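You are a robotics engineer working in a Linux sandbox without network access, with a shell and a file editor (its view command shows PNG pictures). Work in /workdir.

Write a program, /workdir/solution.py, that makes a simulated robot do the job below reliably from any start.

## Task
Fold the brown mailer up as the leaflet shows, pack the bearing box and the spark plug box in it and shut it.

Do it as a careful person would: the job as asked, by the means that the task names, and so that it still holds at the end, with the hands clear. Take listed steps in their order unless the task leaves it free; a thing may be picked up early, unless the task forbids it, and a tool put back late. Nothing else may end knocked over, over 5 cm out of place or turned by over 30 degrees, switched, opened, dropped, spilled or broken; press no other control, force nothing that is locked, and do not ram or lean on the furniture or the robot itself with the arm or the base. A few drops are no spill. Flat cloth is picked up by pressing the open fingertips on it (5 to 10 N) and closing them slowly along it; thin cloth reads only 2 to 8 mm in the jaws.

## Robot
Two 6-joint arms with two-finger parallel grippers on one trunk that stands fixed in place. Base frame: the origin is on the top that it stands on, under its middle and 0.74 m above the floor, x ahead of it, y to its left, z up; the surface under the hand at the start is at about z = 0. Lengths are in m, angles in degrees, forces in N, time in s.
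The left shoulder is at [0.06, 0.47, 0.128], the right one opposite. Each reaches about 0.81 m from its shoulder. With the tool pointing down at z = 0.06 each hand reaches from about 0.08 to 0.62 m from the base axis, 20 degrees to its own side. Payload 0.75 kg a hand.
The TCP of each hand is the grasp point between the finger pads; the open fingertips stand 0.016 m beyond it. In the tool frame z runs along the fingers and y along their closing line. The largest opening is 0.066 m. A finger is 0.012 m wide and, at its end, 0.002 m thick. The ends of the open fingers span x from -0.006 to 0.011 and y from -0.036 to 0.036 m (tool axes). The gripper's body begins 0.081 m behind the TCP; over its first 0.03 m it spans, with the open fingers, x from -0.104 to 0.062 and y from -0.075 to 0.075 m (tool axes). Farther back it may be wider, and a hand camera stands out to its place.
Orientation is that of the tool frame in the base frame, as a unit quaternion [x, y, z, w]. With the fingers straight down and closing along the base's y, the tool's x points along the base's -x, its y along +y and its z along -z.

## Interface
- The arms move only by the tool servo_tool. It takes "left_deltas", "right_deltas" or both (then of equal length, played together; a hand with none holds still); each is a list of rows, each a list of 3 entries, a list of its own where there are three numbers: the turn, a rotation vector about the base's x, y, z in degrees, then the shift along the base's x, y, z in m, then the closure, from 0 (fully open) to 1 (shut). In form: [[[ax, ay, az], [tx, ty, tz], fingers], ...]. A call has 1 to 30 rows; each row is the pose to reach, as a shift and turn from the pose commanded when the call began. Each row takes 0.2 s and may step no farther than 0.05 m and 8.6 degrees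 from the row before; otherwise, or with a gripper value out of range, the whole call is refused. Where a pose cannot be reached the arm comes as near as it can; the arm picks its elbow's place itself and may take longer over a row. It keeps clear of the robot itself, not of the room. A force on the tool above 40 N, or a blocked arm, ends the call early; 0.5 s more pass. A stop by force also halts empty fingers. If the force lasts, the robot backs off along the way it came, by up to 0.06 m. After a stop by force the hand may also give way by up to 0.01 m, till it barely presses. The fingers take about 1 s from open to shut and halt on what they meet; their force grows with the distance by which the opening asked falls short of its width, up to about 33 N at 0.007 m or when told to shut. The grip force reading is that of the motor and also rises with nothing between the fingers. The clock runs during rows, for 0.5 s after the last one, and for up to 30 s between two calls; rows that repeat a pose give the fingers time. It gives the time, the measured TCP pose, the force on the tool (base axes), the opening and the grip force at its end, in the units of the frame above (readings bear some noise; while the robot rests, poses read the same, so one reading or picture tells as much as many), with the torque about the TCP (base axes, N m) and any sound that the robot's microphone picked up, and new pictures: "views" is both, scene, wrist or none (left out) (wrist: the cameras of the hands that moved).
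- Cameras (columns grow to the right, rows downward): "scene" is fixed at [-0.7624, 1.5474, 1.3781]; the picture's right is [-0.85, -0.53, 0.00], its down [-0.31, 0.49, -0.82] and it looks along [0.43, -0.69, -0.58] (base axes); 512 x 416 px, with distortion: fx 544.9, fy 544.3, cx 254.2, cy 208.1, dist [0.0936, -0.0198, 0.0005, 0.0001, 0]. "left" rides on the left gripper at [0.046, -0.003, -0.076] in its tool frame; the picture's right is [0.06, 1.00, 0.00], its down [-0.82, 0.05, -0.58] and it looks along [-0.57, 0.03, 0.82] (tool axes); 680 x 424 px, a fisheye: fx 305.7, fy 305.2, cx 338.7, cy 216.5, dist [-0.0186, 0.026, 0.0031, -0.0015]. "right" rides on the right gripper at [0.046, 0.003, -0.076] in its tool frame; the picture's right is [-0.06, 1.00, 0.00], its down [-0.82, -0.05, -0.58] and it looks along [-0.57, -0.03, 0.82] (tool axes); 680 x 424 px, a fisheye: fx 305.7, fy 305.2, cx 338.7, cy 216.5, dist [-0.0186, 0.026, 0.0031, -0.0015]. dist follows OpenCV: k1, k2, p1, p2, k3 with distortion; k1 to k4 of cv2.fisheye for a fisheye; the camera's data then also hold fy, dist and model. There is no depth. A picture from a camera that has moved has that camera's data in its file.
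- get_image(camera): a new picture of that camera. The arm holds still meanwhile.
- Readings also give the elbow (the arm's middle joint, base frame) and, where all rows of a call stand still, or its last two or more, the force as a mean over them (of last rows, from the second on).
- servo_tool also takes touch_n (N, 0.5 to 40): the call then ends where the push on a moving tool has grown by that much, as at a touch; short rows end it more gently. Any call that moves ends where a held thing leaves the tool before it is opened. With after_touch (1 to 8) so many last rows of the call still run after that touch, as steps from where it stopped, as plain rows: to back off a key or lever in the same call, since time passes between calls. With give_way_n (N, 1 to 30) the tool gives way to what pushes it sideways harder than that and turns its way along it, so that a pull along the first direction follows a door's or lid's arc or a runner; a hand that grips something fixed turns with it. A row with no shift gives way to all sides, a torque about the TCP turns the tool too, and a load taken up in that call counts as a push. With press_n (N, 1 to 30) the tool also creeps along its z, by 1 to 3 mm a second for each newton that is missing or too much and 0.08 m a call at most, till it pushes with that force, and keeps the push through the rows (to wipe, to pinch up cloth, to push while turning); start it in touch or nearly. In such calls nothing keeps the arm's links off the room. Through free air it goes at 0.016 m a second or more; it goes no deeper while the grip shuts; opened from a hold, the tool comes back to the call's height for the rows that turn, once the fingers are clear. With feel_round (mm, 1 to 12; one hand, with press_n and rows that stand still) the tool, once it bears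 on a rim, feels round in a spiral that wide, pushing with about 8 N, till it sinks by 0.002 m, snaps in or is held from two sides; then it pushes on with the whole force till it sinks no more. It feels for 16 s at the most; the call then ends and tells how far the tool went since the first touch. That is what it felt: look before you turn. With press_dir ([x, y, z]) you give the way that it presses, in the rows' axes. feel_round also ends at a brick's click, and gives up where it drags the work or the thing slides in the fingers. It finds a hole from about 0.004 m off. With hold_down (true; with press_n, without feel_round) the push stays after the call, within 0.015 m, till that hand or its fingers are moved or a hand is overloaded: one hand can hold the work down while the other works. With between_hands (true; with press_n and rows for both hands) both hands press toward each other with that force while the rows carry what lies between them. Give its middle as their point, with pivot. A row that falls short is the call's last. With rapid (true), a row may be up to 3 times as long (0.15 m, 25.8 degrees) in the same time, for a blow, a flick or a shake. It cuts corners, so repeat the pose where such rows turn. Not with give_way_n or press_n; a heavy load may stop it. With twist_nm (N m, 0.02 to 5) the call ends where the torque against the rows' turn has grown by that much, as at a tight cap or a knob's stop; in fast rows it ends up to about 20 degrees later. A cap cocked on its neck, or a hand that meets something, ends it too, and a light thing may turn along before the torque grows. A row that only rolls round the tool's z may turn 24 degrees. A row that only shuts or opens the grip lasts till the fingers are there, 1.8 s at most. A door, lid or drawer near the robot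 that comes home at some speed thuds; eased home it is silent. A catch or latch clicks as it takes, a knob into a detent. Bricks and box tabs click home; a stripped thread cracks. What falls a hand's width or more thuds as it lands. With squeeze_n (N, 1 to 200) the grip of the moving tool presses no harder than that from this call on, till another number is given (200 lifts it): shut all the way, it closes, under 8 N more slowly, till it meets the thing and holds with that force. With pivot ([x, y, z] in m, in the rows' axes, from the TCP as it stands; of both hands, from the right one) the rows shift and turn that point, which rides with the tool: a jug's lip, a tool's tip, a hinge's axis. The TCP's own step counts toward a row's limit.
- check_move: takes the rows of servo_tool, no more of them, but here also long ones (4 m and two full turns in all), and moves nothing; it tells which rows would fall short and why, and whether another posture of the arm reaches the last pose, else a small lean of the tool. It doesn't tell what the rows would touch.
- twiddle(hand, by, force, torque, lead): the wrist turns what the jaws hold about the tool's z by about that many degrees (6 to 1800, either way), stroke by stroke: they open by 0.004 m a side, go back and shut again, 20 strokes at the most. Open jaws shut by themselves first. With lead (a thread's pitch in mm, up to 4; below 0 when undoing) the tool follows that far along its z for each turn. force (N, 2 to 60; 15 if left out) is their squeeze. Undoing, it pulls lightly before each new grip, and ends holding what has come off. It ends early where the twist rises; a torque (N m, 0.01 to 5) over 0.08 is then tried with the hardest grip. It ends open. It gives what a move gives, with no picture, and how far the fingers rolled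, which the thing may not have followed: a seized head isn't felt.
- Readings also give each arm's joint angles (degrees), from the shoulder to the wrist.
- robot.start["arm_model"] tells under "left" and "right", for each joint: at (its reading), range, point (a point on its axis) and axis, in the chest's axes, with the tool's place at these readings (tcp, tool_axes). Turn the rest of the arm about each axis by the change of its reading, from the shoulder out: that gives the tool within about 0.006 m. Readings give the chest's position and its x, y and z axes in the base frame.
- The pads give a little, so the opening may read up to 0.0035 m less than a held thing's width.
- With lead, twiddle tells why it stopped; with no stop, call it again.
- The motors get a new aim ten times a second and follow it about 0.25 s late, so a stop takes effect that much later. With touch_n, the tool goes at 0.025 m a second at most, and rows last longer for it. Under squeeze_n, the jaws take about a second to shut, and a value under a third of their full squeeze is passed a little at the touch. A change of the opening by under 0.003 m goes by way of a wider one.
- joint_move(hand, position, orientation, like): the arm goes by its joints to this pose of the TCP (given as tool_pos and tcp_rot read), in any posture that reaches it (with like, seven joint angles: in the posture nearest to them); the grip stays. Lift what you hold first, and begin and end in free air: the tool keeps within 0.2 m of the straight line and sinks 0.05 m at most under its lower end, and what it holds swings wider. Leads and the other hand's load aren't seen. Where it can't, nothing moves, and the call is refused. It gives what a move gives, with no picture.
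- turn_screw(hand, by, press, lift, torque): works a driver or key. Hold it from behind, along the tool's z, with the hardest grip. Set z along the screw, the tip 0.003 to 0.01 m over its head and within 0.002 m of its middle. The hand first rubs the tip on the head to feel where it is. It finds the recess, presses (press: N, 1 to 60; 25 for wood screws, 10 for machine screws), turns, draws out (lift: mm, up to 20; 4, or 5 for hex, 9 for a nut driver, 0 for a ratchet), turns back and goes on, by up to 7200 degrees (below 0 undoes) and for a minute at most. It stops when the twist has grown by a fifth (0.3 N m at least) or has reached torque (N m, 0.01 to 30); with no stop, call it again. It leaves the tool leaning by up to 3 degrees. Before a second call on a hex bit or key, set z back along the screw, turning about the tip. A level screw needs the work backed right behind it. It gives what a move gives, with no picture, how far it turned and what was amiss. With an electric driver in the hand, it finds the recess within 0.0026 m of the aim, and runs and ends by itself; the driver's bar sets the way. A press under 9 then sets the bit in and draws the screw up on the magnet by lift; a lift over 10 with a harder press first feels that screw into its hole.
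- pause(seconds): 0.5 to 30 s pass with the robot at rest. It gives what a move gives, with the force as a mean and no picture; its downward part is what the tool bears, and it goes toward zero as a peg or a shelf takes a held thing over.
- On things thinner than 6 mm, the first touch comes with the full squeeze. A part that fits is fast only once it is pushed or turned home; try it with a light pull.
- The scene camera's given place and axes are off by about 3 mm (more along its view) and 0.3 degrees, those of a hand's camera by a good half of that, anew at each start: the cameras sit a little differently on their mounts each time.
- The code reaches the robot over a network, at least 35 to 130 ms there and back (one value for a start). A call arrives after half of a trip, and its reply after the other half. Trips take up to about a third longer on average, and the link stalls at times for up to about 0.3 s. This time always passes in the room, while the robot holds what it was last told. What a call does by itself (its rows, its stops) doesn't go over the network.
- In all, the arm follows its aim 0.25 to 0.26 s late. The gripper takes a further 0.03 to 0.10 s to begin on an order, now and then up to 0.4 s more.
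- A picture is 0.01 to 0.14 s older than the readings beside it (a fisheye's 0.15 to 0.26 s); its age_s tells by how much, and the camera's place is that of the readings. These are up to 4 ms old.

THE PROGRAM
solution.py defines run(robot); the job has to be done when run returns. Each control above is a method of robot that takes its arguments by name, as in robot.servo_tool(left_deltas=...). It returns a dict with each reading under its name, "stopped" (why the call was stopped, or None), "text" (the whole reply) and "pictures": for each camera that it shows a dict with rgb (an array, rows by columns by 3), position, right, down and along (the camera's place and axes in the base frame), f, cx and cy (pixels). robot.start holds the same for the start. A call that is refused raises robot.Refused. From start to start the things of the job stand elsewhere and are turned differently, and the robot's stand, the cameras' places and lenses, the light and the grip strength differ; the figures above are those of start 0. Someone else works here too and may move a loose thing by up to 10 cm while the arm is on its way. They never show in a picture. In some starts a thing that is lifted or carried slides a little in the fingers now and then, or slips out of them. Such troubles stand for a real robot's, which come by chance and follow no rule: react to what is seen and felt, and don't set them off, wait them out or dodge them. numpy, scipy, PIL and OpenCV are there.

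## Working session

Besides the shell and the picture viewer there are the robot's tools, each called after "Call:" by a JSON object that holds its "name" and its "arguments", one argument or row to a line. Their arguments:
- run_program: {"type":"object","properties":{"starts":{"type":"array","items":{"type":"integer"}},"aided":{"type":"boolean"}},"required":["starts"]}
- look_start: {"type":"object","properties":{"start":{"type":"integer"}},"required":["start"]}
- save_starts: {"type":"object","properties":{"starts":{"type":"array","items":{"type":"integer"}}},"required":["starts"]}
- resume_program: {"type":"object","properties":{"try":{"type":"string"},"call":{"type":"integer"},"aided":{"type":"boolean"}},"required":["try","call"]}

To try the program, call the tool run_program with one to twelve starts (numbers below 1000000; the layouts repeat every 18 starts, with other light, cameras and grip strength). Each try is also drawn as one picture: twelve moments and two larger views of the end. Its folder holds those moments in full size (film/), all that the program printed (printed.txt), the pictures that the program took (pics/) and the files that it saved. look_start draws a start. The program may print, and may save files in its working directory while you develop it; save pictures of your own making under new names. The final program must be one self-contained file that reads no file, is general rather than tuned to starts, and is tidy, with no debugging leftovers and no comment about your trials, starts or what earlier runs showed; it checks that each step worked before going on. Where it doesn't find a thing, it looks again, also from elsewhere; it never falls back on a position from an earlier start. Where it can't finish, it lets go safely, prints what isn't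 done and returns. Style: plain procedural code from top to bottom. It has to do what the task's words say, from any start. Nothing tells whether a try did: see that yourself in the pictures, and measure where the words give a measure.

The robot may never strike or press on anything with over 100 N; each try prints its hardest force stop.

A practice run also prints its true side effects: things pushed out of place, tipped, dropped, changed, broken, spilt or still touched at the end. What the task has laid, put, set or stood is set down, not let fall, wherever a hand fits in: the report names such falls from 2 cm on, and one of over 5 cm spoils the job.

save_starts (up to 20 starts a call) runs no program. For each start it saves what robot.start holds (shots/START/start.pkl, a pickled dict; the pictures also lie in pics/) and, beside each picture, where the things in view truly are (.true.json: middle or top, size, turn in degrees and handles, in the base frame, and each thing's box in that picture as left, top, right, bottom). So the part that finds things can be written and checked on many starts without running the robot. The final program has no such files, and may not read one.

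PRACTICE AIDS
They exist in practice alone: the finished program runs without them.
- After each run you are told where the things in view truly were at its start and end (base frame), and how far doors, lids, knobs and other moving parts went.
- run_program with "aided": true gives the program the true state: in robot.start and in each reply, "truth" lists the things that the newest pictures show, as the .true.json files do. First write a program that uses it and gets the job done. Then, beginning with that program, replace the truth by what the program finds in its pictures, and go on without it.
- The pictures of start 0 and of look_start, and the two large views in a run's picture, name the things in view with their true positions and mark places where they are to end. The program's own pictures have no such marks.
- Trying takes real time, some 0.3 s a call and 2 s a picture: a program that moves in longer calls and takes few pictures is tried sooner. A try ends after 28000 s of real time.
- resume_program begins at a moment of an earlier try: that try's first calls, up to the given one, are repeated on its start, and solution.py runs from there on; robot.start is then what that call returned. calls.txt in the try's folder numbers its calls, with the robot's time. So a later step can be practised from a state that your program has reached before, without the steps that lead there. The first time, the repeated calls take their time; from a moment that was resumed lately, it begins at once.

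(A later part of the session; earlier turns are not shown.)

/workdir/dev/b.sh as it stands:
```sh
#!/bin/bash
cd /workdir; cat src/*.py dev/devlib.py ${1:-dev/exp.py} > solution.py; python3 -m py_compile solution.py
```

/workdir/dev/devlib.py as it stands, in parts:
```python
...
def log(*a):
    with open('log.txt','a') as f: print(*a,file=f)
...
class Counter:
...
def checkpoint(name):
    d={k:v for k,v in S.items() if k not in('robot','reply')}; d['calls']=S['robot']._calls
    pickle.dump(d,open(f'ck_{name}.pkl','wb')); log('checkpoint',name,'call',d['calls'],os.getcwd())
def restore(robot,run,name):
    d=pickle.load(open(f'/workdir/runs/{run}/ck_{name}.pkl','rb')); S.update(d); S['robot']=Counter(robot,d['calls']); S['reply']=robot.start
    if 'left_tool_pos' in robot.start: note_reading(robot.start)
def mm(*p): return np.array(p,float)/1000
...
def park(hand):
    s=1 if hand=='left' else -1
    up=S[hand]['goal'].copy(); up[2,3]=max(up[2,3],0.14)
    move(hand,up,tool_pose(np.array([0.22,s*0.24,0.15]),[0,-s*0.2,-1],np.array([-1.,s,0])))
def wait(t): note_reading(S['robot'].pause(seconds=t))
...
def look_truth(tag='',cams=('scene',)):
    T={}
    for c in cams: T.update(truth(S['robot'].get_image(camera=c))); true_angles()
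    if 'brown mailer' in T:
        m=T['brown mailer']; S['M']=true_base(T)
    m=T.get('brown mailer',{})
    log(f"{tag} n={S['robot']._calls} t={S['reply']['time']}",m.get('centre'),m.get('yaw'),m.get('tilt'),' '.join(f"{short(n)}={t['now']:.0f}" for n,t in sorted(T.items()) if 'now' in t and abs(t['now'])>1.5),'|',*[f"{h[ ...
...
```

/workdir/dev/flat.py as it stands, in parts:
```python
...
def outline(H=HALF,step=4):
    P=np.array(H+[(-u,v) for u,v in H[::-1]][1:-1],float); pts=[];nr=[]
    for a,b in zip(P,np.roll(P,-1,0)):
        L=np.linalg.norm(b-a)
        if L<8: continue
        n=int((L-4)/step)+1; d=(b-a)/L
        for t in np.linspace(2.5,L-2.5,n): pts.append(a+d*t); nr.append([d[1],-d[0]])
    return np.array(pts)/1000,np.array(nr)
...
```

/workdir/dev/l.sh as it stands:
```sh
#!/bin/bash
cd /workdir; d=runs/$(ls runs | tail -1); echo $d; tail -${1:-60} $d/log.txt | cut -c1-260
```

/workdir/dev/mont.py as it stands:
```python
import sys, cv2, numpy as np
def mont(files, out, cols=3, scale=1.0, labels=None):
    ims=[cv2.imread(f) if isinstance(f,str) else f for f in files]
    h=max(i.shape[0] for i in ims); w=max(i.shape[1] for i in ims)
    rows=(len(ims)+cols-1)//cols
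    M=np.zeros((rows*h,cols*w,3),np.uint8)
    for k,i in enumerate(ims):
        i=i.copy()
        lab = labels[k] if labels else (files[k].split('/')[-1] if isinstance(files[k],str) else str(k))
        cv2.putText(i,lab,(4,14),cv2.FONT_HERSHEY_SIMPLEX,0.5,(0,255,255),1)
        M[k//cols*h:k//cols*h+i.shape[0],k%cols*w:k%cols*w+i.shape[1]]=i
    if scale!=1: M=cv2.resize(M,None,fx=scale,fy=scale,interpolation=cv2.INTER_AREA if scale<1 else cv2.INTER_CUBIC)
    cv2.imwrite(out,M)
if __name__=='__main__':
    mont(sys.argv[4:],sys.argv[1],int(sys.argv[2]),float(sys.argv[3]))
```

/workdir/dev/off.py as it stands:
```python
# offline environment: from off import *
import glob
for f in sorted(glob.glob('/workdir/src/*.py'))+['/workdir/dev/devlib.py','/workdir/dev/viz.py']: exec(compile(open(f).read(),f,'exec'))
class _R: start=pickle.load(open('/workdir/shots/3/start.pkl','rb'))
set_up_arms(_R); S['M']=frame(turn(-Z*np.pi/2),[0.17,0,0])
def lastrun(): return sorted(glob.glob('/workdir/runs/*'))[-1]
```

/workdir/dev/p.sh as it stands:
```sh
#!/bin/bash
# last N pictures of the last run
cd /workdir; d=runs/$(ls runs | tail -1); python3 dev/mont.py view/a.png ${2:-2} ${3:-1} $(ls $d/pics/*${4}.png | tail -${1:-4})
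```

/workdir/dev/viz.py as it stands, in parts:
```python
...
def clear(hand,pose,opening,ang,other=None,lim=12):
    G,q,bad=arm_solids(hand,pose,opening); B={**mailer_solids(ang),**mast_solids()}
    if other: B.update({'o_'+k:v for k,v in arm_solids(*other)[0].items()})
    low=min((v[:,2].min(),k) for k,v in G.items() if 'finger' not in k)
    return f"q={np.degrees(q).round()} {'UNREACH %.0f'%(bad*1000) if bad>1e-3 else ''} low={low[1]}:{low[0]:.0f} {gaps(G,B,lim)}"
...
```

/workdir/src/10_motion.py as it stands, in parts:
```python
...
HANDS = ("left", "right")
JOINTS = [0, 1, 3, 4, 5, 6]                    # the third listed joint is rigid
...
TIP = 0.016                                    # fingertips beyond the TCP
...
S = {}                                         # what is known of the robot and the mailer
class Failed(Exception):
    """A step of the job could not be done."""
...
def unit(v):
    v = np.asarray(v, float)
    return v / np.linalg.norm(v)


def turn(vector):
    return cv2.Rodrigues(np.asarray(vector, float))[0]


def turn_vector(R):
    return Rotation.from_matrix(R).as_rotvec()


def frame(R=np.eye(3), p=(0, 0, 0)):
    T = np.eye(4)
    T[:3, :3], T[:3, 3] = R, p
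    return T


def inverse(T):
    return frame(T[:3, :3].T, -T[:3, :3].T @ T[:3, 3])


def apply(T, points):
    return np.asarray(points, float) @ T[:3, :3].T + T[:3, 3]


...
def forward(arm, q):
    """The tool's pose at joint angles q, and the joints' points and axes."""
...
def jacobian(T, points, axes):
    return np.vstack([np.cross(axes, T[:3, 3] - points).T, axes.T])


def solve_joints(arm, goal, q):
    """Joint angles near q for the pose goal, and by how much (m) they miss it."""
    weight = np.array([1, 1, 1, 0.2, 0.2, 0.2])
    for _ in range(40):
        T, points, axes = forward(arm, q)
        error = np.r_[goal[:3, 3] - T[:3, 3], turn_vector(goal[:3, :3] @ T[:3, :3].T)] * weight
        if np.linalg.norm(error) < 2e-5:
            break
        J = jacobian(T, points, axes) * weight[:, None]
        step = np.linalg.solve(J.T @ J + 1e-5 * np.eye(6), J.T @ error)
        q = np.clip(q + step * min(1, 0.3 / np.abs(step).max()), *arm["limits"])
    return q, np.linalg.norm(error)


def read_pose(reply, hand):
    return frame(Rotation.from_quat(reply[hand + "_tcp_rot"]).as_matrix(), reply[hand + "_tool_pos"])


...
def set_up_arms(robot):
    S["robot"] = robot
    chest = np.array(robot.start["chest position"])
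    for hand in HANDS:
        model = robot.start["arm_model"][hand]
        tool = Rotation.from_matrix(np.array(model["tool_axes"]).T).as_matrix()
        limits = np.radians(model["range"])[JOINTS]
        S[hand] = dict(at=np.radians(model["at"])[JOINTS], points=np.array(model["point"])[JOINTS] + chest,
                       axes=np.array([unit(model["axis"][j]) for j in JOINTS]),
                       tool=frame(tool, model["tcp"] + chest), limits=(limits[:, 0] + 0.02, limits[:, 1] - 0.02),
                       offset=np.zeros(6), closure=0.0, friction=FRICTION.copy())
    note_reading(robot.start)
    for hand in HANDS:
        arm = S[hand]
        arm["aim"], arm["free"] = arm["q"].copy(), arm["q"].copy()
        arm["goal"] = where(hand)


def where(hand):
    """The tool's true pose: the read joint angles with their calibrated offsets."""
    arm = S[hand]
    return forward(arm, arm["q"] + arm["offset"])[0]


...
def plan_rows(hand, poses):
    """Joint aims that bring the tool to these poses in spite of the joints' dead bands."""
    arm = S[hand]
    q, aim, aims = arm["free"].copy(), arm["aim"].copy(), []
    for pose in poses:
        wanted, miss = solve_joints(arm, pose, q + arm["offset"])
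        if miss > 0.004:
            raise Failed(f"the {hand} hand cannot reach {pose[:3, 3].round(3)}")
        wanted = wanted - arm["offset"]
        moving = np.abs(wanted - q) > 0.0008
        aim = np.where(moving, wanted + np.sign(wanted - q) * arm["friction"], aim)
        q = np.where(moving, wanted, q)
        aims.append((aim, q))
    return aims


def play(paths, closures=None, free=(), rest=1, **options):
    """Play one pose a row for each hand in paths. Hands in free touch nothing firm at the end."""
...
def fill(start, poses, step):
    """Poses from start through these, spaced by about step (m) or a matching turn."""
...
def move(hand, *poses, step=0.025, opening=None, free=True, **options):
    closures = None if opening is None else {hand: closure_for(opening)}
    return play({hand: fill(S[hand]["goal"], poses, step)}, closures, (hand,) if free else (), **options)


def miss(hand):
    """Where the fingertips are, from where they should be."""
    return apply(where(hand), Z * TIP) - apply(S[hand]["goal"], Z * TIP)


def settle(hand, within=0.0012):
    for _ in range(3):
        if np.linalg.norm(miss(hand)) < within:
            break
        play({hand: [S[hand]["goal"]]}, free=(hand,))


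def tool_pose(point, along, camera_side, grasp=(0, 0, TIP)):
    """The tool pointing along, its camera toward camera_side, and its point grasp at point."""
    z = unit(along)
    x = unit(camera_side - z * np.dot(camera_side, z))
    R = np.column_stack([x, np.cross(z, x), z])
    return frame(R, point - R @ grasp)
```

View /workdir/view/a.png

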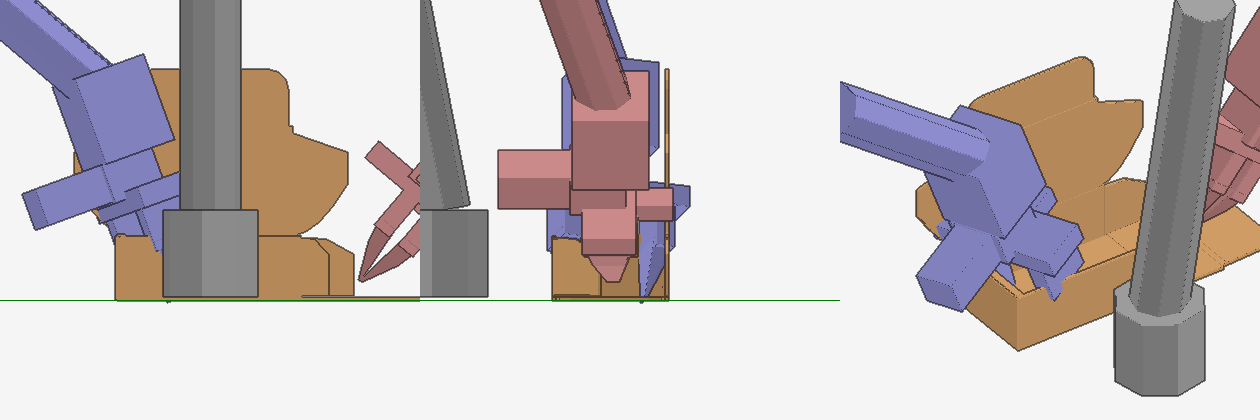

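```bash
cd /workdir && python3 - <<'EOF'
s=open('src/10_motion.py').read()
old=s[s.index('def solve_joints'):s.index('def read_pose')]
new='''def solve_joints(arm, goal, q, calm=0.0):
    """Joint angles near q for the pose goal, and by how much (m) they miss it.
    With calm, the tool leans a little off rather than spin the forearm where the wrist is straight."""
    weight, begin = np.array([1, 1, 1, 0.1, 0.1, 0.1]), q
    stay = np.diag([0, 0, 0, calm, 0, 0]) ** 2
    tip = frame(p=Z * TIP)
    for _ in range(40):
        T, points, axes = forward(arm, q)
        T = T @ tip
        error = np.r_[(goal @ tip)[:3, 3] - T[:3, 3], turn_vector(goal[:3, :3] @ T[:3, :3].T)] * weight
        J = jacobian(T, points, axes) * weight[:, None]
        step = np.linalg.solve(J.T @ J + stay + 1e-6 * np.eye(6), J.T @ error + stay @ (begin - q))
        if np.abs(step).max() < 2e-5:
            break
        q = np.clip(q + step * min(1, 0.3 / np.abs(step).max()), *arm["limits"])
    return q, max(np.linalg.norm(error[:3]), np.linalg.norm(error[3:]) / 4)


'''
s=s.replace(old,new).replace("solve_joints(arm, pose, q + arm[\"offset\"])","solve_joints(arm, pose, q + arm[\"offset\"], calm=0.015)")
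open('src/10_motion.py','w').write(s)
EOF
cat > src/40_hands.py <<'EOF'


# ---------------------------------------------------------------- moves about the mailer (mm, mailer frame)

def other(hand):
    return HANDS[hand == "left"]


def attitude(hand, outward, backward=0, camera=None):
    """A tool pointing down, its body leaning to the hand's own side and toward the lid (degrees).
    The camera is on the underside unless a direction is given."""
    s = SIDE[hand]
    along = unit([-s * np.tan(np.radians(outward)), -np.tan(np.radians(backward)), -1])
    return tool_pose(np.zeros(3), along, s * X if camera is None else np.asarray(camera, float))[:3, :3]


def tip_at(point, R, toward=-Z, opening=0.0, base=None):
    """The pose whose fingertips reach just to this point in the direction toward."""
    half = np.array([5.75, opening * 500 + 2, 0])
    middle = np.asarray(point, float) - toward * (np.abs(toward @ R) @ half)
    return (S["M"] if base is None else base) @ frame(R, (middle - R @ [2.75, 0, 1000 * TIP]) / 1000)


def backed(pose, by):
    return pose @ frame(p=-Z * by / 1000)


def raised(pose, by):
    return frame(p=Z * by / 1000) @ pose


def fingertips(hand):
    return 1000 * apply(inverse(S["M"]) @ where(hand), [0.00275, 0, TIP])


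def arc(crease, out, up, radius, angle):
    """A point on the outer face of a flap that stands at this angle, and the way to push it on."""
    c, s = np.cos(np.radians(angle)), np.sin(np.radians(angle))
    push = up * c - out * s
    return np.asarray(crease, float) + radius * (out * c + up * s) - push * CARD / 2, push


def sweep(crease, out, up, radius, first, last, R):
    poses = []
    for angle in np.linspace(first, last, int(abs(last - first) / 5) + 2):
        point, push = arc(crease, out, up, radius, angle)
        poses.append(tip_at(point, R, push))
    return poses


def hold_down(hand, u, v, R, opening=0.05, depth=5):
    pose = tip_at((u, v, CARD), R, opening=opening)
    move(hand, backed(pose, 90), opening=opening)
    move(hand, backed(pose, 8), step=0.015)
    settle(hand, 0.002)
    move(hand, raised(pose, -depth), step=0.004, free=False)


def let_go(hand, by=90):
    pose = S[hand]["goal"]
    move(hand, raised(pose, 10), backed(raised(pose, 10), by), step=0.012)


def lift_edge(hand, edge, out, radius, R, angle=52, overlap=5):
    """Push the fingertip against a flat flap's cut edge and bend the flap up by friction."""
    edge = np.array([*edge, 0.0])
    crease = edge - out * radius + Z * 0.7
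    move(hand, backed(tip_at(edge + out * 12, R), 60), opening=0)
    move(hand, tip_at(edge + out * 12 + Z * 4, R), step=0.01)
    settle(hand)
    move(hand, tip_at(edge + out * 9 + Z * 0.7, R), step=0.002)
    settle(hand, 0.0008)
    path = [tip_at(crease + (radius - overlap) * (out * np.cos(a) + Z * np.sin(a)), R)
            for a in np.radians(np.linspace(0, angle, 14))]
    move(hand, path[0], step=0.003, free=False)
    move(hand, *path[1:], step=0.005, free=False, rest=6)
    away = frame(p=S["M"][:3, :3] @ out * 0.04) @ path[-1]
    move(hand, away, step=0.008)
EOF
cat > dev/exp.py <<'EOF'
def drag(goal):
    M=S['M']; mid=mm(0,40,0); a=apply(M,mid); b=apply(goal,mid); t=turn_vector(goal[:3,:3]@M[:3,:3].T)[2]
    part=min(1,np.radians(90)/abs(t)); b=a+(b-a)*part; t*=part
    def pose(hand,k,z):
        s=SIDE[hand]; p=a+(b-a)*k+turn(Z*t*(k-0.5))@np.array([0,-s*0.1,0])
        return tip_at((0,0,z),attitude(hand,25),base=frame(turn(-Z*np.pi/2),p))
    def both(ks,z,step,free):
        play({h:fill(S[h]['goal'],[pose(h,k,z) for k in ks],step) for h in HANDS},{h:1.0 for h in HANDS},HANDS if free else ())
    both([0],50,0.025,True); both([0],8,0.01,True); both([0],0,0.003,False); log('pressed',[fingertips(h)[2] for h in HANDS],[S['reply'][h+'_contact_force'] for h in HANDS])
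    both(np.linspace(0,1,40),0,0.02,False); log('end',[miss(h)*1000 for h in HANDS]); both([1],8,0.003,False); both([1],50,0.02,True)
def run(robot):
    restore(robot,'006_start7','cal'); look_truth('start')
    goal=frame(turn(-Z*np.pi/2),[0.16,0,0])
    for k in range(3):
        drag(goal); look_truth('drag')
    park('left'); park('right'); look_truth('parked'); checkpoint('a')
    hold_down('left',-45,-35,attitude('left',30)); look_truth('held')
    R=attitude('right',45,0,-Y)
    lift_edge('right',(136.5,187),X,54,R); look_truth('lifted',('scene','right'))
    checkpoint('b')
EOF
dev/b.sh; cat > dev/t6.py <<'EOF'
from off import *
S['M']=frame(turn(-Z*np.pi/2),[0.16,0,0])
for h in HANDS: S[h]['q']=np.radians([60,15,100,0,50,0])
for R in (attitude('right',45,0,-Y),attitude('right',45,0,Y),attitude('right',45)):
  print(clear('right',tip_at((140,187,0),R),0,{}))
for R in (attitude('right',35,-30,-Y),attitude('right',35,-30,[1,-1,0]),attitude('right',35,-30,[1,1,0]),attitude('right',35,-30,[-1,-1,0])):
  print(clear('right',tip_at((60,-120,0),R),0,{}))
EOF
cd dev; python3 t6.py
```

```text
q=[ 32.  19. 123.  77.  38. -32.]  low=rail:17 {'right lid wing': 'finger+1:2'}
q=[  32.   19.  124.   78.   38. -174.] UNREACH 17 low=root+1:12 {'right lid wing': 'finger-1:1'}
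q=[  32.   19.  123.   76.   38. -121.]  low=root+1:24 {'right lid wing': 'finger+1:2'}
q=[110.  15. 128. -73.  37. 174.] UNREACH 2 low=root-1:18 {'front wall': 'finger-1:-0', 'right front ear': 'finger-1:12', 'mastfoot': 'root+1:11'}
q=[110.  15. 127. -72.  38. 127.]  low=root-1:24 {'front wall': 'finger-1:0', 'right front ear': 'finger-1:8'}
q=[111.  16. 127. -72.  38.  35.]  low=rail:22 {'front wall': 'finger+1:-2', 'right front ear': 'finger+1:9', 'mastfoot': 'root-1:11'}
q=[110.  15. 128. -73.  37. 174.] UNREACH 18 low=root-1:16 {'front wall': 'finger-1:-1', 'right front ear': 'finger-1:10'}
```

Call:
{"name": "resume_program", "arguments": {
  "try": "runs/006_start7",
  "call": 43,
  "aided": true
}}

```text
start 7: the program crashed; ended at 137 s after 32 calls; force stops 0; side effects: mailer is still touched; mailer front is still touched; picture: runs/014_start7/film.png
truly, at the start (base frame, m): brown mailer middle [0.175, 0.055, 0.002], turned 107.0 degrees; bearing box middle [0.296, 0.347, 0.009], turned -43.0 degrees; brown mailer inside top [0.171, 0.053, 0.003], turned 107.0 degrees; spark plug box middle [0.167, -0.367, 0.011], turned 121.0 degrees; brown mailer left front ear middle [0.291, -0.03, 0.002], turned to -0.0 degrees (shut 90.0, open 0.0); brown mailer left wall top middle [0.222, -0.098, 0.002], turned to 0.0 degrees (shut 90.0, open 0.0); brown mailer left inner wall middle [0.232, -0.131, 0.002], turned to 0.0 degrees (shut 90.0, open 0.0); brown mailer left outer wall middle [0.211, -0.065, 0.002], turned to -0.0 degrees (shut 90.0, open 0.0); brown mailer right front ear middle [0.224, 0.19, 0.002], turned to -0.0 degrees (shut 90.0, open 0.0); brown mailer front wall middle [0.259, 0.08, 0.002], turned to 0.0 degrees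 (shut 90.0, open 0.0); brown mailer left back ear middle [0.126, -0.081, 0.002], turned to 0.0 degrees (shut 90.0, open 0.0); brown mailer right wall top middle [0.128, 0.207, 0.002], turned to 0.0 degrees (shut 90.0, open 0.0); brown mailer right outer wall middle [0.138, 0.174, 0.002], turned to -0.0 degrees (shut 90.0, open 0.0); brown mailer right inner wall middle [0.118, 0.24, 0.002], turned to 0.0 degrees (shut 90.0, open 0.0); brown mailer back wall middle [0.09, 0.029, 0.002], turned to -0.0 degrees (shut 90.0, open 0.0); brown mailer left lid wing middle [0.038, -0.097, 0.002], turned to 0.0 degrees (shut 90.0, open 0.0)
truly, at the end (base frame, m): brown mailer middle [0.208, 0.049, 0.002], turned -139.0 degrees; bearing box middle [0.296, 0.347, 0.009], turned -43.0 degrees; spark plug box middle [0.167, -0.367, 0.011], turned 121.0 degrees; brown mailer front wall middle [0.15, 0.115, 0.002], turned to 0.0 degrees (shut 90.0, open 0.0); brown mailer left outer wall middle [0.302, 0.131, 0.002], turned to 0.0 degrees (shut 90.0, open 0.0); brown mailer left front ear middle [0.238, 0.19, 0.002], turned to 0.0 degrees (shut 90.0, open 0.0); brown mailer left wall top middle [0.328, 0.154, 0.002], turned to 0.0 degrees (shut 90.0, open 0.0); brown mailer back wall middle [0.266, -0.018, 0.002], turned to -0.0 degrees (shut 90.0, open 0.0); brown mailer left back ear middle [0.352, 0.059, 0.002], turned to 0.2 degrees (shut 90.0, open 0.0); brown mailer left inner wall middle [0.354, 0.177, 0.002], turned to 0.0 degrees (shut 90.0, open 0.0); brown mailer right front ear middle [0.065, 0.038, 0.002], turned to 0.1 degrees (shut 90.0, open 0.0); brown mailer right outer wall middle [0.114, -0.034, 0.002], turned to -0.0 degrees (shut 90.0, open 0.0); brown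 mailer right lid wing middle [0.244, -0.152, 0.002], turned to 0.2 degrees (shut 90.0, open 0.0); brown mailer right back ear middle [0.179, -0.092, 0.002], turned to 0.1 degrees (shut 90.0, open 0.0); brown mailer right wall top middle [0.088, -0.057, 0.002], turned to 0.0 degrees (shut 90.0, open 0.0); brown mailer lid middle [0.323, -0.083, 0.002], turned to -0.0 degrees (shut 90.0, open 0.0)
truly, parts that move: brown mailer left front ear turns from 90 (shut) to 0 (open) degrees: -0 at the start, -0 to -0 on the way, 0 at the end; brown mailer left wall top turns from 90 (shut) to 0 (open) degrees: 0 at the start, 0 to 0 on the way, 0 at the end; brown mailer left inner wall turns from 90 (shut) to 0 (open) degrees: 0 at the start, 0 to 0 on the way, 0 at the end; brown mailer left outer wall turns from 90 (shut) to 0 (open) degrees: -0 at the start, -0 to -0 on the way, 0 at the end; brown mailer right front ear turns from 90 (shut) to 0 (open) degrees: -0 at the start, -0 to 0.1 on the way, 0.1 at the end; brown mailer front wall turns from 90 (shut) to 0 (open) degrees: 0 at the start, 0 to 0.1 on the way, 0 at the end; brown mailer left back ear turns from 90 (shut) to 0 (open) degrees: 0 at the start, 0 to 0.2 on the way, 0.2 at the end; brown mailer right wall top turns from 90 (shut) to 0 (open) degrees: 0 at the start, 0 to 0 on the way, 0 at the end
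Traceback (most recent call last):
  File "solution.py", line 434, in run
    lift_edge('right',(136.5,187),X,54,R); look_truth('lifted',('scene','right'))
    ~~~~~~~~~^^^^^^^^^^^^^^^^^^^^^^^^^^^^
  File "solution.py", line 343, in lift_edge
    move(hand, backed(tip_at(edge + out * 12, R), 60), opening=0)
    ~~~~^^^^^^^^^^^^^^^^^^^^^^^^^^^^^^^^^^^^^^^^^^^^^^^^^^^^^^^^^
  File "solution.py", line 206, in move
    return play({hand: fill(S[hand]["goal"], poses, step)}, closures, (hand,) if free else (), **options)
  File "solution.py", line 161, in play
    aims = plan_rows(hand, poses)
  File "solution.py", line 147, in plan_rows
    raise Failed(f"the {hand} hand cannot reach {pose[:3, 3].round(3)}")
<run_path>.Failed: the right hand cannot reach [ 0.2 -0.2  0.1]
```

```bash
cd /workdir && dev/l.sh; dev/p.sh 8 4 0.7
```

```text
runs/014_start7
start n=44 t=70.0 [0.175, 0.055, 0.002] 107.0 0  | l:[0.4 2.7 6.6] r:[0.9 3.4 3.4]
pressed [np.float64(4.1353588199052504), np.float64(4.680507351944259)] [[0.4, 0.2, 10.4], [0.4, 0.8, 12.0]]
end [array([ 2.8, -0.5,  2.2]), array([-1.6,  1.1,  1.7])]
drag n=52 t=88.5 [0.182, 0.055, 0.002] 153.0 0  | l:[ 1.   1.  -1.6] r:[ 1.6  0.1 -5.8]
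pressed [np.float64(3.9750563747570666), np.float64(5.127174615596159)] [[-0.8, 1.1, 10.5], [0.1, -1.8, 11.9]]
end [array([ 3.2, -0.6,  0.3]), array([-4.7,  1.2,  1.7])]
drag n=60 t=106.1 [0.21, 0.067, 0.002] -171.0 0  | l:[ 1.4 -1.7 -0.7] r:[-2.2  0.4 -6.1]
pressed [np.float64(4.430139853945979), np.float64(4.5431118874132945)] [[0.6, 1.7, 10.8], [0.6, 0.4, 10.8]]
end [array([3. , 0.3, 2. ]), array([-1.1,  1.8,  1.6])]
drag n=68 t=123.7 [0.208, 0.049, 0.002] -139.0 0  | l:[ 0.8 -0.5 -2. ] r:[ 1.5 -0.4 -5.9]
parked n=71 t=129.7 [0.208, 0.049, 0.002] -139.0 0  | l:[ 1.3 -2.1  5.2] r:[1.6 2.2 8.1]
checkpoint a call 71 /workdir/runs/014_start7
held n=75 t=137.3 [0.208, 0.049, 0.002] -139.0 0  | l:[ 1.7 -0.3  4. ] r:[0.9 0.1 7.7]
```

```bash
cd /workdir && cat > src/50_job.py <<'EOF'


# ---------------------------------------------------------------- moving the flat blank

MIDDLE = np.array([0, 0.04, 0])
SIDE_CORNERS = {(s, f): (np.array([s * 142.5, f * 58, 0]), unit([s, f, 0])) for s in (-1, 1) for f in (-1, 1)}
LID_CORNERS = {s: (np.array([s * 78, 225, 0]), unit([s, 1.3, 0])) for s in (-1, 1)}
OPPOSITE_CORNERS = [(far, SIDE_CORNERS[-s, -1]) for s in (-1, 1) for far in (SIDE_CORNERS[s, 1], LID_CORNERS[s])]


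def facing_away(x):
    """The mailer on the robot's middle line at x, with its lid away from the robot."""
    return frame(turn(-Z * np.pi / 2), (x, 0, 0))


def off_by(goal):
    return (np.linalg.norm(apply(goal, MIDDLE) - apply(S["M"], MIDDLE)),
            turn_vector(goal[:3, :3] @ S["M"][:3, :3].T)[2])


def may_touch_bench(hand, point):
    return -SIDE[hand] * point[1] > 0.08 and -0.02 < point[0] < 0.335 and np.hypot(*point[:2]) > 0.15


def slide_blank(goal, pairs):
    """One stroke toward goal, with a fingertip in each of two inside corners of the blank's outline."""
    distance, angle = off_by(goal)
    steps = [(t, 0) for t in np.linspace(0, 1, int(distance / 0.008) + 2)]
    steps += [(1, t) for t in np.linspace(0, 1, int(abs(angle) / 0.04) + 2)]
    begin, end = apply(S["M"], MIDDLE), apply(goal, MIDDLE)
    way = []
    for shift, swing in steps:
        R = turn(Z * angle * swing) @ S["M"][:3, :3]
        way.append(frame(R, begin + (end - begin) * shift - R @ MIDDLE))
    best = (0, None)
    for pair in pairs:
        corners = dict(zip(HANDS, sorted(pair, key=lambda corner: -apply(way[0], corner[0] / 1000)[1])))
        fine = [all(may_touch_bench(hand, apply(T, (corner + 8 * out) / 1000))
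                    for hand, (corner, out) in corners.items()) for T in way]
        best = max(best, ((fine + [False]).index(False), corners), key=lambda option: option[0])
    count, corners = best
    if count < 2:
        raise Failed("no corners of the blank are within reach")

    def go(frames, gap, height, step, free):
        paths = {}
        for hand, (corner, out) in corners.items():
            spots = [facing_away(0) for _ in frames]
            for spot, T in zip(spots, frames):
                spot[:3, 3] = apply(T, (corner + gap * out) / 1000)
            poses = [tip_at(Z * height, attitude(hand, 10, 0, -Y), base=spot) for spot in spots]
            paths[hand] = fill(S[hand]["goal"], poses, step)
        play(paths, dict.fromkeys(HANDS, 1.0), HANDS if free else ())

    go(way[:1], 22, 60, 0.025, True)
    go(way[:1], 22, 6, 0.012, True)
    go(way[:1], 22, -1, 0.003, False)
    go(way[:1], 2, -1, 0.005, False)
    go(way[:count], 2, -1, 0.012, False)
    go(way[count - 1:count], 22, 0, 0.006, False)
    go(way[count - 1:count], 22, 60, 0.015, True)
EOF
cat > dev/exp.py <<'EOF'
def run(robot):
    restore(robot,'006_start7','cal'); look_truth('start')
    goal=facing_away(0.15)
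    for k in range(5):
        d,a=off_by(goal)
        if d<0.012 and abs(a)<0.07: break
        slide_blank(goal,OPPOSITE_CORNERS); look_truth('drag')
    park('left'); park('right'); look_truth('parked'); checkpoint('a')
    hold_down('left',-45,-35,attitude('left',30)); look_truth('held')
    R=attitude('right',45,0,-Y)
    lift_edge('right',(136.5,187),X,54,R); look_truth('lifted',('scene','right'))
    checkpoint('b')
EOF
dev/b.sh
```

```text
(no output)
```

Call:
{"name": "resume_program", "arguments": {
  "try": "runs/006_start7",
  "call": 43,
  "aided": true
}}

```text
start 7: the program crashed; ended at 98 s after 15 calls; force stops 1, the hardest at 40 N; side effects: mailer right front ear is still touched; mailer lid is still touched; mailer flap is still touched; mailer right side is still touched; picture: runs/015_start7/film.png
truly, at the start (base frame, m): brown mailer middle [0.175, 0.055, 0.002], turned 107.0 degrees; bearing box middle [0.296, 0.347, 0.009], turned -43.0 degrees; brown mailer inside top [0.171, 0.053, 0.003], turned 107.0 degrees; spark plug box middle [0.167, -0.367, 0.011], turned 121.0 degrees; brown mailer left front ear middle [0.291, -0.03, 0.002], turned to -0.0 degrees (shut 90.0, open 0.0); brown mailer left wall top middle [0.222, -0.098, 0.002], turned to 0.0 degrees (shut 90.0, open 0.0); brown mailer left inner wall middle [0.232, -0.131, 0.002], turned to 0.0 degrees (shut 90.0, open 0.0); brown mailer left outer wall middle [0.211, -0.065, 0.002], turned to -0.0 degrees (shut 90.0, open 0.0); brown mailer right front ear middle [0.224, 0.19, 0.002], turned to -0.0 degrees (shut 90.0, open 0.0); brown mailer front wall middle [0.259, 0.08, 0.002], turned to 0.0 degrees (shut 90.0, open 0.0); brown mailer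 left back ear middle [0.126, -0.081, 0.002], turned to 0.0 degrees (shut 90.0, open 0.0); brown mailer right wall top middle [0.128, 0.207, 0.002], turned to 0.0 degrees (shut 90.0, open 0.0); brown mailer right outer wall middle [0.138, 0.174, 0.002], turned to -0.0 degrees (shut 90.0, open 0.0); brown mailer right inner wall middle [0.118, 0.24, 0.002], turned to 0.0 degrees (shut 90.0, open 0.0); brown mailer back wall middle [0.09, 0.029, 0.002], turned to -0.0 degrees (shut 90.0, open 0.0); brown mailer left lid wing middle [0.038, -0.097, 0.002], turned to 0.0 degrees (shut 90.0, open 0.0)
truly, at the end (base frame, m): brown mailer middle [0.198, 0.037, 0.002], turned 164.0 degrees; bearing box middle [0.296, 0.347, 0.009], turned -43.0 degrees; brown mailer inside top [0.197, 0.033, 0.003], turned 164.0 degrees; spark plug box middle [0.167, -0.367, 0.011], turned 121.0 degrees; brown mailer right front ear middle [0.111, 0.152, 0.002], turned to 0.0 degrees (shut 90.0, open 0.0); brown mailer left lid wing middle [0.251, -0.16, 0.002], turned to 0.0 degrees (shut 90.0, open 0.0); brown mailer right wall top middle [0.044, 0.081, 0.002], turned to 0.1 degrees (shut 90.0, open 0.0); brown mailer right outer wall middle [0.078, 0.071, 0.002], turned to -0.0 degrees (shut 90.0, open 0.0); brown mailer right inner wall middle [0.011, 0.09, 0.002], turned to 0.0 degrees (shut 90.0, open 0.0); brown mailer tuck flap middle [0.128, -0.21, 0.002], turned to 0.1 degrees (shut 90.0, open 0.0); brown mailer lid middle [0.15, -0.131, 0.002], turned to 0.0 degrees (shut 90.0, open 0.0); brown mailer front wall middle [0.222, 0.122, 0.002], turned to 0.0 degrees (shut 90.0, open 0.0); brown mailer left back ear middle [0.285, -0.077, 0.002], turned to 0.0 degrees (shut 90.0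, open 0.0); brown mailer right back ear middle [0.064, -0.015, 0.002], turned to 0.0 degrees (shut 90.0, open 0.0); brown mailer back wall middle [0.174, -0.048, 0.002], turned to -0.0 degrees (shut 90.0, open 0.0); brown mailer right lid wing middle [0.049, -0.102, 0.002], turned to 0.0 degrees (shut 90.0, open 0.0)
truly, parts that move: brown mailer left front ear turns from 90 (shut) to 0 (open) degrees: -0 at the start, -0 to -0 on the way, 0 at the end; brown mailer left wall top turns from 90 (shut) to 0 (open) degrees: 0 at the start, 0 to 0.1 on the way, 0.1 at the end; brown mailer left inner wall turns from 90 (shut) to 0 (open) degrees: 0 at the start, 0 to 0 on the way, 0 at the end; brown mailer left outer wall turns from 90 (shut) to 0 (open) degrees: -0 at the start, -0 to -0 on the way, -0 at the end; brown mailer right front ear turns from 90 (shut) to 0 (open) degrees: -0 at the start, -0 to -0 on the way, 0 at the end; brown mailer front wall turns from 90 (shut) to 0 (open) degrees: 0 at the start, 0 to 0 on the way, 0 at the end; brown mailer left back ear turns from 90 (shut) to 0 (open) degrees: 0 at the start, 0 to 0 on the way, 0 at the end; brown mailer right wall top turns from 90 (shut) to 0 (open) degrees: 0 at the start, 0 to 0.1 on the way, 0.1 at the end
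Traceback (most recent call last):
  File "solution.py", line 483, in run
    slide_blank(goal,OPPOSITE_CORNERS); look_truth('drag')
    ~~~~~~~~~~~^^^^^^^^^^^^^^^^^^^^^^^
  File "solution.py", line 412, in slide_blank
    go(way[:count], 2, -1, 0.012, False)
    ~~^^^^^^^^^^^^^^^^^^^^^^^^^^^^^^^^^^
  File "solution.py", line 406, in go
    play(paths, dict.fromkeys(HANDS, 1.0), HANDS if free else ())
    ~~~~^^^^^^^^^^^^^^^^^^^^^^^^^^^^^^^^^^^^^^^^^^^^^^^^^^^^^^^^^
  File "solution.py", line 183, in play
    raise Failed(reply["stopped"] or short[0] + ": " + str(reply[short[0]]))
<run_path>.Failed: stopped in row 8 (right hand): the force on the tool passed its limit at 40 N (the readings are from after the stop); the commanded pose is now the measured one
```

```bash
cd /workdir && dev/l.sh; dev/p.sh 8 4 0.6
```

```text
runs/015_start7
start n=44 t=70.0 [0.175, 0.055, 0.002] 107.0 0  | l:[0.4 2.7 6.6] r:[0.9 3.4 3.4]
drag n=53 t=88.3 [0.203, 0.034, 0.002] 157.0 0  | l:[ 0.4 -0.2 -2.5] r:[-1.7 -0.1 -8. ]
```

```bash
cd /workdir && tail -8 runs/015_start7/calls.txt | cut -c1-200; ls runs/015_start7/film; python3 dev/mont.py view/a.png 3 0.9 $(ls runs/015_start7/film/* | tail -6)
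```

```text
51 86.8 s servo_tool
52 88.3 s servo_tool
53 88.4 s get_image
54 90.8 s servo_tool
55 92.6 s servo_tool
56 93.9 s servo_tool
57 95.5 s servo_tool
58 97.7 s servo_tool
00_68s.png
01_70s.png
02_70s.png
03_76s.png
04_76s.png
05_84s.png
06_84s.png
07_88s.png
08_88s.png
09_94s.png
10_94s.png
11_98s.png
```

View /workdir/view/a.png

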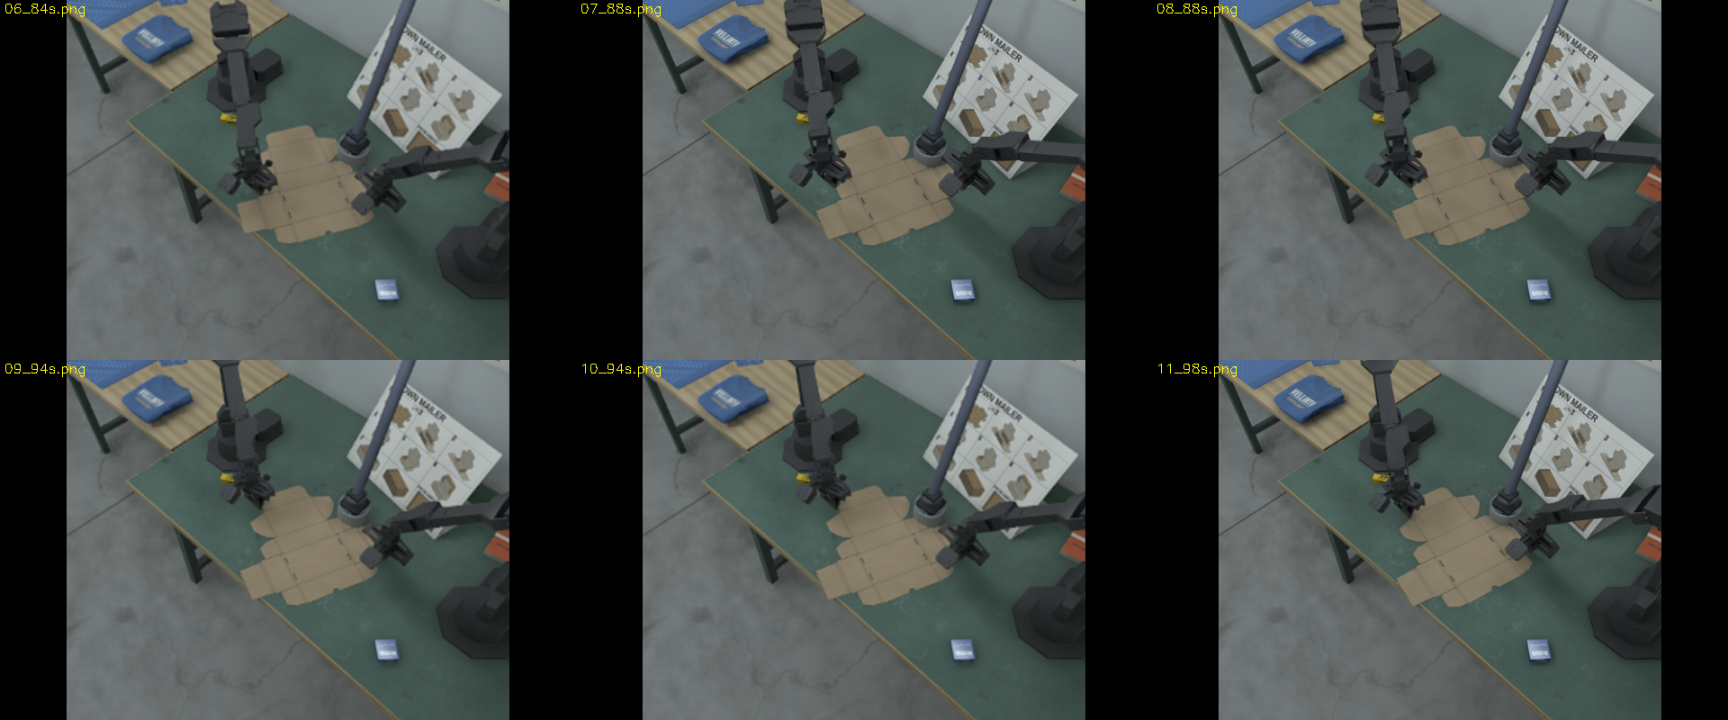

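```bash
cd /workdir && cat > dev/exp.py <<'EOF'
def run(robot):
    set_up_arms(Counter(robot,0)); S['M']=facing_away(0.15); D=[]
    for h in HANDS: S[h]['friction']=np.zeros(6)
    def rec(tag):
        r=S['reply']; D.append((tag,r['time'],{h:(S[h]['aim'].copy(),S[h]['q'].copy(),r[h+'_contact_force'],r[h+'_wrist_torque'],np.radians(r[h+'_joint angles'])[JOINTS]) for h in HANDS}))
    rec('start'); wait(10); rec('start10')
    for k,(u,v,z,o,b) in enumerate([(200,0,140,20,0),(200,0,70,20,0),(200,0,110,20,0),(120,0,70,20,0),(120,150,70,40,0),(250,150,70,40,0),(250,-50,70,40,-20),(110,50,70,10,0),(110,50,74,10,0),(110,50,66,10,0),(200,0,140,20,0)]):
        play({h:fill(S[h]['goal'],[tip_at((SIDE[h]*u,v,z),attitude(h,o,b))],0.015) for h in HANDS}); rec(k)
        for t in (0.5,1,2,4,8,16): wait(t); rec(k)
    pickle.dump((D,{h:S[h] for h in HANDS}),open('d.pkl','wb'))
EOF
dev/b.sh
```

```text
(no output)
```

Call:
{"name": "run_program", "arguments": {
  "starts": [7],
  "aided": true
}}

```text
start 7: the program crashed; ended at 238 s after 44 calls; force stops 0; side effects: none; picture: runs/016_start7/film.png
truly, at the start (base frame, m): brown mailer middle [0.175, 0.055, 0.002], turned 107.0 degrees; bearing box middle [0.296, 0.347, 0.009], turned -43.0 degrees; brown mailer inside top [0.171, 0.053, 0.003], turned 107.0 degrees; spark plug box middle [0.167, -0.367, 0.011], turned 121.0 degrees; brown mailer left front ear middle [0.291, -0.03, 0.002], turned to -0.0 degrees (shut 90.0, open 0.0); brown mailer left wall top middle [0.222, -0.098, 0.002], turned to 0.0 degrees (shut 90.0, open 0.0); brown mailer left inner wall middle [0.232, -0.131, 0.002], turned to 0.0 degrees (shut 90.0, open 0.0); brown mailer left outer wall middle [0.211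, -0.065, 0.002], turned to -0.0 degrees (shut 90.0, open 0.0); brown mailer right front ear middle [0.224, 0.19, 0.002], turned to -0.0 degrees (shut 90.0, open 0.0); brown mailer front wall middle [0.259, 0.08, 0.002], turned to 0.0 degrees (shut 90.0, open 0.0); brown mailer left back ear middle [0.126, -0.081, 0.002], turned to 0.0 degrees (shut 90.0, open 0.0); brown mailer right wall top middle [0.128, 0.207, 0.002], turned to 0.0 degrees (shut 90.0, open 0.0); brown mailer right outer wall middle [0.138, 0.174, 0.002], turned to -0.0 degrees (shut 90.0, open 0.0); brown mailer right inner wall middle [0.118, 0.24, 0.002], turned to 0.0 degrees (shut 90.0, open 0.0); brown mailer back wall middle [0.09, 0.029, 0.002], turned to -0.0 degrees (shut 90.0, open 0.0); brown mailer left lid wing middle [0.038, -0.097, 0.002], turned to 0.0 degrees (shut 90.0, open 0.0)
truly, at the end (base frame, m): brown mailer middle [0.175, 0.055, 0.002], turned 107.0 degrees; bearing box middle [0.296, 0.347, 0.009], turned -43.0 degrees; brown mailer inside top [0.171, 0.053, 0.003], turned 107.0 degrees; spark plug box middle [0.167, -0.367, 0.011], turned 121.0 degrees; brown mailer right inner wall middle [0.118, 0.24, 0.002], turned to 0.0 degrees (shut 90.0, open 0.0); brown mailer right wall top middle [0.128, 0.207, 0.002], turned to 0.0 degrees (shut 90.0, open 0.0); brown mailer right outer wall middle [0.138, 0.174, 0.002], turned to -0.0 degrees (shut 90.0, open 0.0); brown mailer right front ear middle [0.224, 0.19, 0.002], turned to -0.0 degrees (shut 90.0, open 0.0); brown mailer right back ear middle [0.058, 0.139, 0.002], turned to 0.0 degrees (shut 90.0, open 0.0); brown mailer left inner wall middle [0.232, -0.131, 0.002], turned to 0.0 degrees (shut 90.0, open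 0.0); brown mailer left back ear middle [0.126, -0.081, 0.002], turned to 0.0 degrees (shut 90.0, open 0.0); brown mailer left wall top middle [0.222, -0.098, 0.002], turned to 0.0 degrees (shut 90.0, open 0.0); brown mailer left lid wing middle [0.038, -0.097, 0.002], turned to 0.0 degrees (shut 90.0, open 0.0); brown mailer left outer wall middle [0.211, -0.065, 0.002], turned to -0.0 degrees (shut 90.0, open 0.0); brown mailer front wall middle [0.259, 0.08, 0.002], turned to 0.0 degrees (shut 90.0, open 0.0); brown mailer right lid wing middle [-0.023, 0.104, 0.002], turned to 0.0 degrees (shut 90.0, open 0.0)
truly, parts that move: brown mailer left front ear turns from 90 (shut) to 0 (open) degrees: -0 at the start, -0 to -0 on the way, -0 at the end; brown mailer left wall top turns from 90 (shut) to 0 (open) degrees: 0 at the start, 0 to 0 on the way, 0 at the end; brown mailer left inner wall turns from 90 (shut) to 0 (open) degrees: 0 at the start, 0 to 0 on the way, 0 at the end; brown mailer left outer wall turns from 90 (shut) to 0 (open) degrees: -0 at the start, -0 to -0 on the way, -0 at the end; brown mailer right front ear turns from 90 (shut) to 0 (open) degrees: -0 at the start, -0 to -0 on the way, -0 at the end; brown mailer front wall turns from 90 (shut) to 0 (open) degrees: 0 at the start, 0 to 0 on the way, 0 at the end; brown mailer left back ear turns from 90 (shut) to 0 (open) degrees: 0 at the start, 0 to 0 on the way, 0 at the end; brown mailer right wall top turns from 90 (shut) to 0 (open) degrees: 0 at the start, 0 to 0 on the way, 0 at the end
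Traceback (most recent call last):
  File "solution.py", line 484, in run
    play({h:fill(S[h]['goal'],[tip_at((SIDE[h]*u,v,z),attitude(h,o,b))],0.015) for h in HANDS}); rec(k)
    ~~~~^^^^^^^^^^^^^^^^^^^^^^^^^^^^^^^^^^^^^^^^^^^^^^^^^^^^^^^^^^^^^^^^^^^^^^^^^^^^^^^^^^^^^^^
  File "solution.py", line 183, in play
    raise Failed(reply["stopped"] or short[0] + ": " + str(reply[short[0]]))
<run_path>.Failed: stopped in row 13 (left hand): the arm was blocked (upper arm on something outside); the commanded pose is now the measured one
```

```bash
cd /workdir/dev && cat > t7.py <<'EOF'
from off import *
np.set_printoptions(precision=2)
D,A=pickle.load(open(lastrun()+'/d.pkl','rb'))
for h in ['right']:
  last=None
  for i,(tag,t,d) in enumerate(D):
    aim,q,F,T,qr=d[h]
    j=(i-2)%7
    if i<2 or tag in(1,2) or j in(0,6): print(tag,t,np.degrees(q).round() if j==0 else '',np.degrees(q-aim),F,T)
EOF
python3 t7.py
```

```text
Traceback (most recent call last):
  File "/workdir/dev/t7.py", line 3, in <module>
    D,A=pickle.load(open(lastrun()+'/d.pkl','rb'))
                    ~~~~^^^^^^^^^^^^^^^^^^^^^^^^^
FileNotFoundError: [Errno 2] No such file or directory: '/workdir/runs/016_start7/d.pkl'
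```

```bash
cd /workdir && tail -3 runs/016_start7/calls.txt; python3 dev/mont.py view/a.png 2 1.2 $(ls runs/016_start7/film/* | tail -2); cd dev; cat > t6.py <<'EOF'
from off import *
for xc,(u,v,z,o,b) in [(0.15,(250,150,70,40,0)),(0.15,(250,-50,70,40,-20)),(0.2,(235,0,0,45,0)),(0.2,(235,0,0,35,0)),(0.2,(235,30,0,35,15)),(0.22,(235,0,0,30,0)),(0.2,(230,0,150,12,0))]:
  S['M']=facing_away(xc); S['left']['q']=np.radians([60,15,100,0,50,0])
  print((u,v,z,o,b),clear('left',tip_at((-u,v,z),attitude('left',o,b)),0,{}))
print(S['left']['points'],S['left']['at'])
EOF
python3 t6.py
```

```text
42 218.4 s pause
43 234.9 s pause
44 238.0 s servo_tool
(250, 150, 70, 40, 0) q=[  19.   -7.  137.   53.   49. -107.]  low=root-1:98 {}
(250, -50, 70, 40, -20) q=[102. -45. 165. -46.  33.  38.]  low=root-1:90 {}
(235, 0, 0, 45, 0) q=[  31.   -4.  159.   94.   37. -144.]  low=root+1:24 {'left inner wall': 'finger+1:5'}
(235, 0, 0, 35, 0) q=[  39.   -8.  155.   72.   28. -115.]  low=root+1:32 {'left inner wall': 'finger+1:4'}
(235, 30, 0, 35, 15) q=[  28.    3.  142.   57.   45. -102.]  low=root+1:26 {'left inner wall': 'finger+1:3'}
(235, 0, 0, 30, 0) q=[  39.   -6.  150.   56.   28. -100.]  low=root-1:36 {'left inner wall': 'finger+1:3'}
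(230, 0, 150, 12, 0) q=[ 55. -21. 124.   7.  67. -38.]  low=root-1:197 {}
[[0.1 0.5 0.1]
 [0.1 0.5 0.1]
 [0.2 0.4 0.4]
 [0.3 0.2 0.4]
 [0.4 0.2 0.4]
 [0.4 0.2 0.3]] [0.7 0.3 1.3 0.  1.6 0.7]
```

View /workdir/view/a.png

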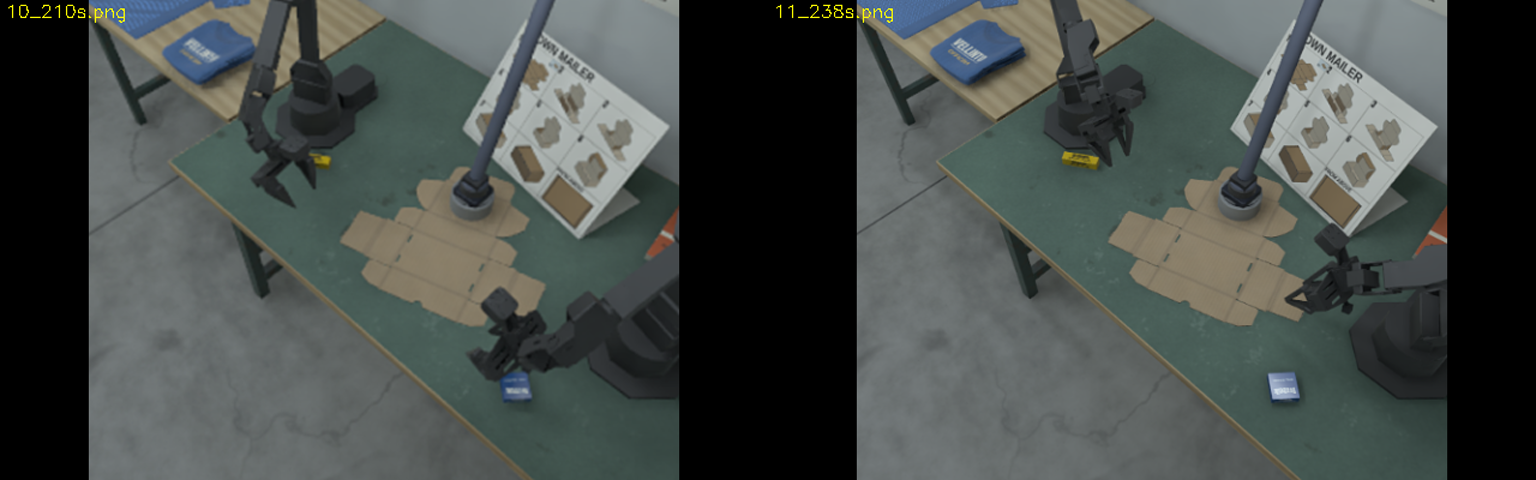

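```bash
cd /workdir && python3 - <<'EOF'
s=open('src/10_motion.py').read()
s=s.replace('''        limits = np.radians(model["range"])[JOINTS]
''','''        limits = np.radians(model["range"])[JOINTS]
        limits[1, 0] = np.radians(-30)          # farther back the elbow may meet a wall
''')
open('src/10_motion.py','w').write(s)
s=open('dev/exp.py').read()
s=s.replace("(250,150,70,40,0),(250,-50,70,40,-20)","(230,50,60,30,0),(80,-100,70,35,-20)")
open('dev/exp.py','w').write(s)
EOF
cat > dev/main.py <<'EOF'

_run=run
def run(robot):
    import traceback
    try: _run(robot)
    except Exception:
        log(''.join(l for l in traceback.format_exc().splitlines(True) if not l.strip().startswith(('~','^')))[-900:])
        try: look_truth('crash')
        except Exception: pass
EOF
sed -i 's#${1:-dev/exp.py}#${1:-dev/exp.py} dev/main.py#' dev/b.sh; dev/b.sh
```

```text
(no output)
```

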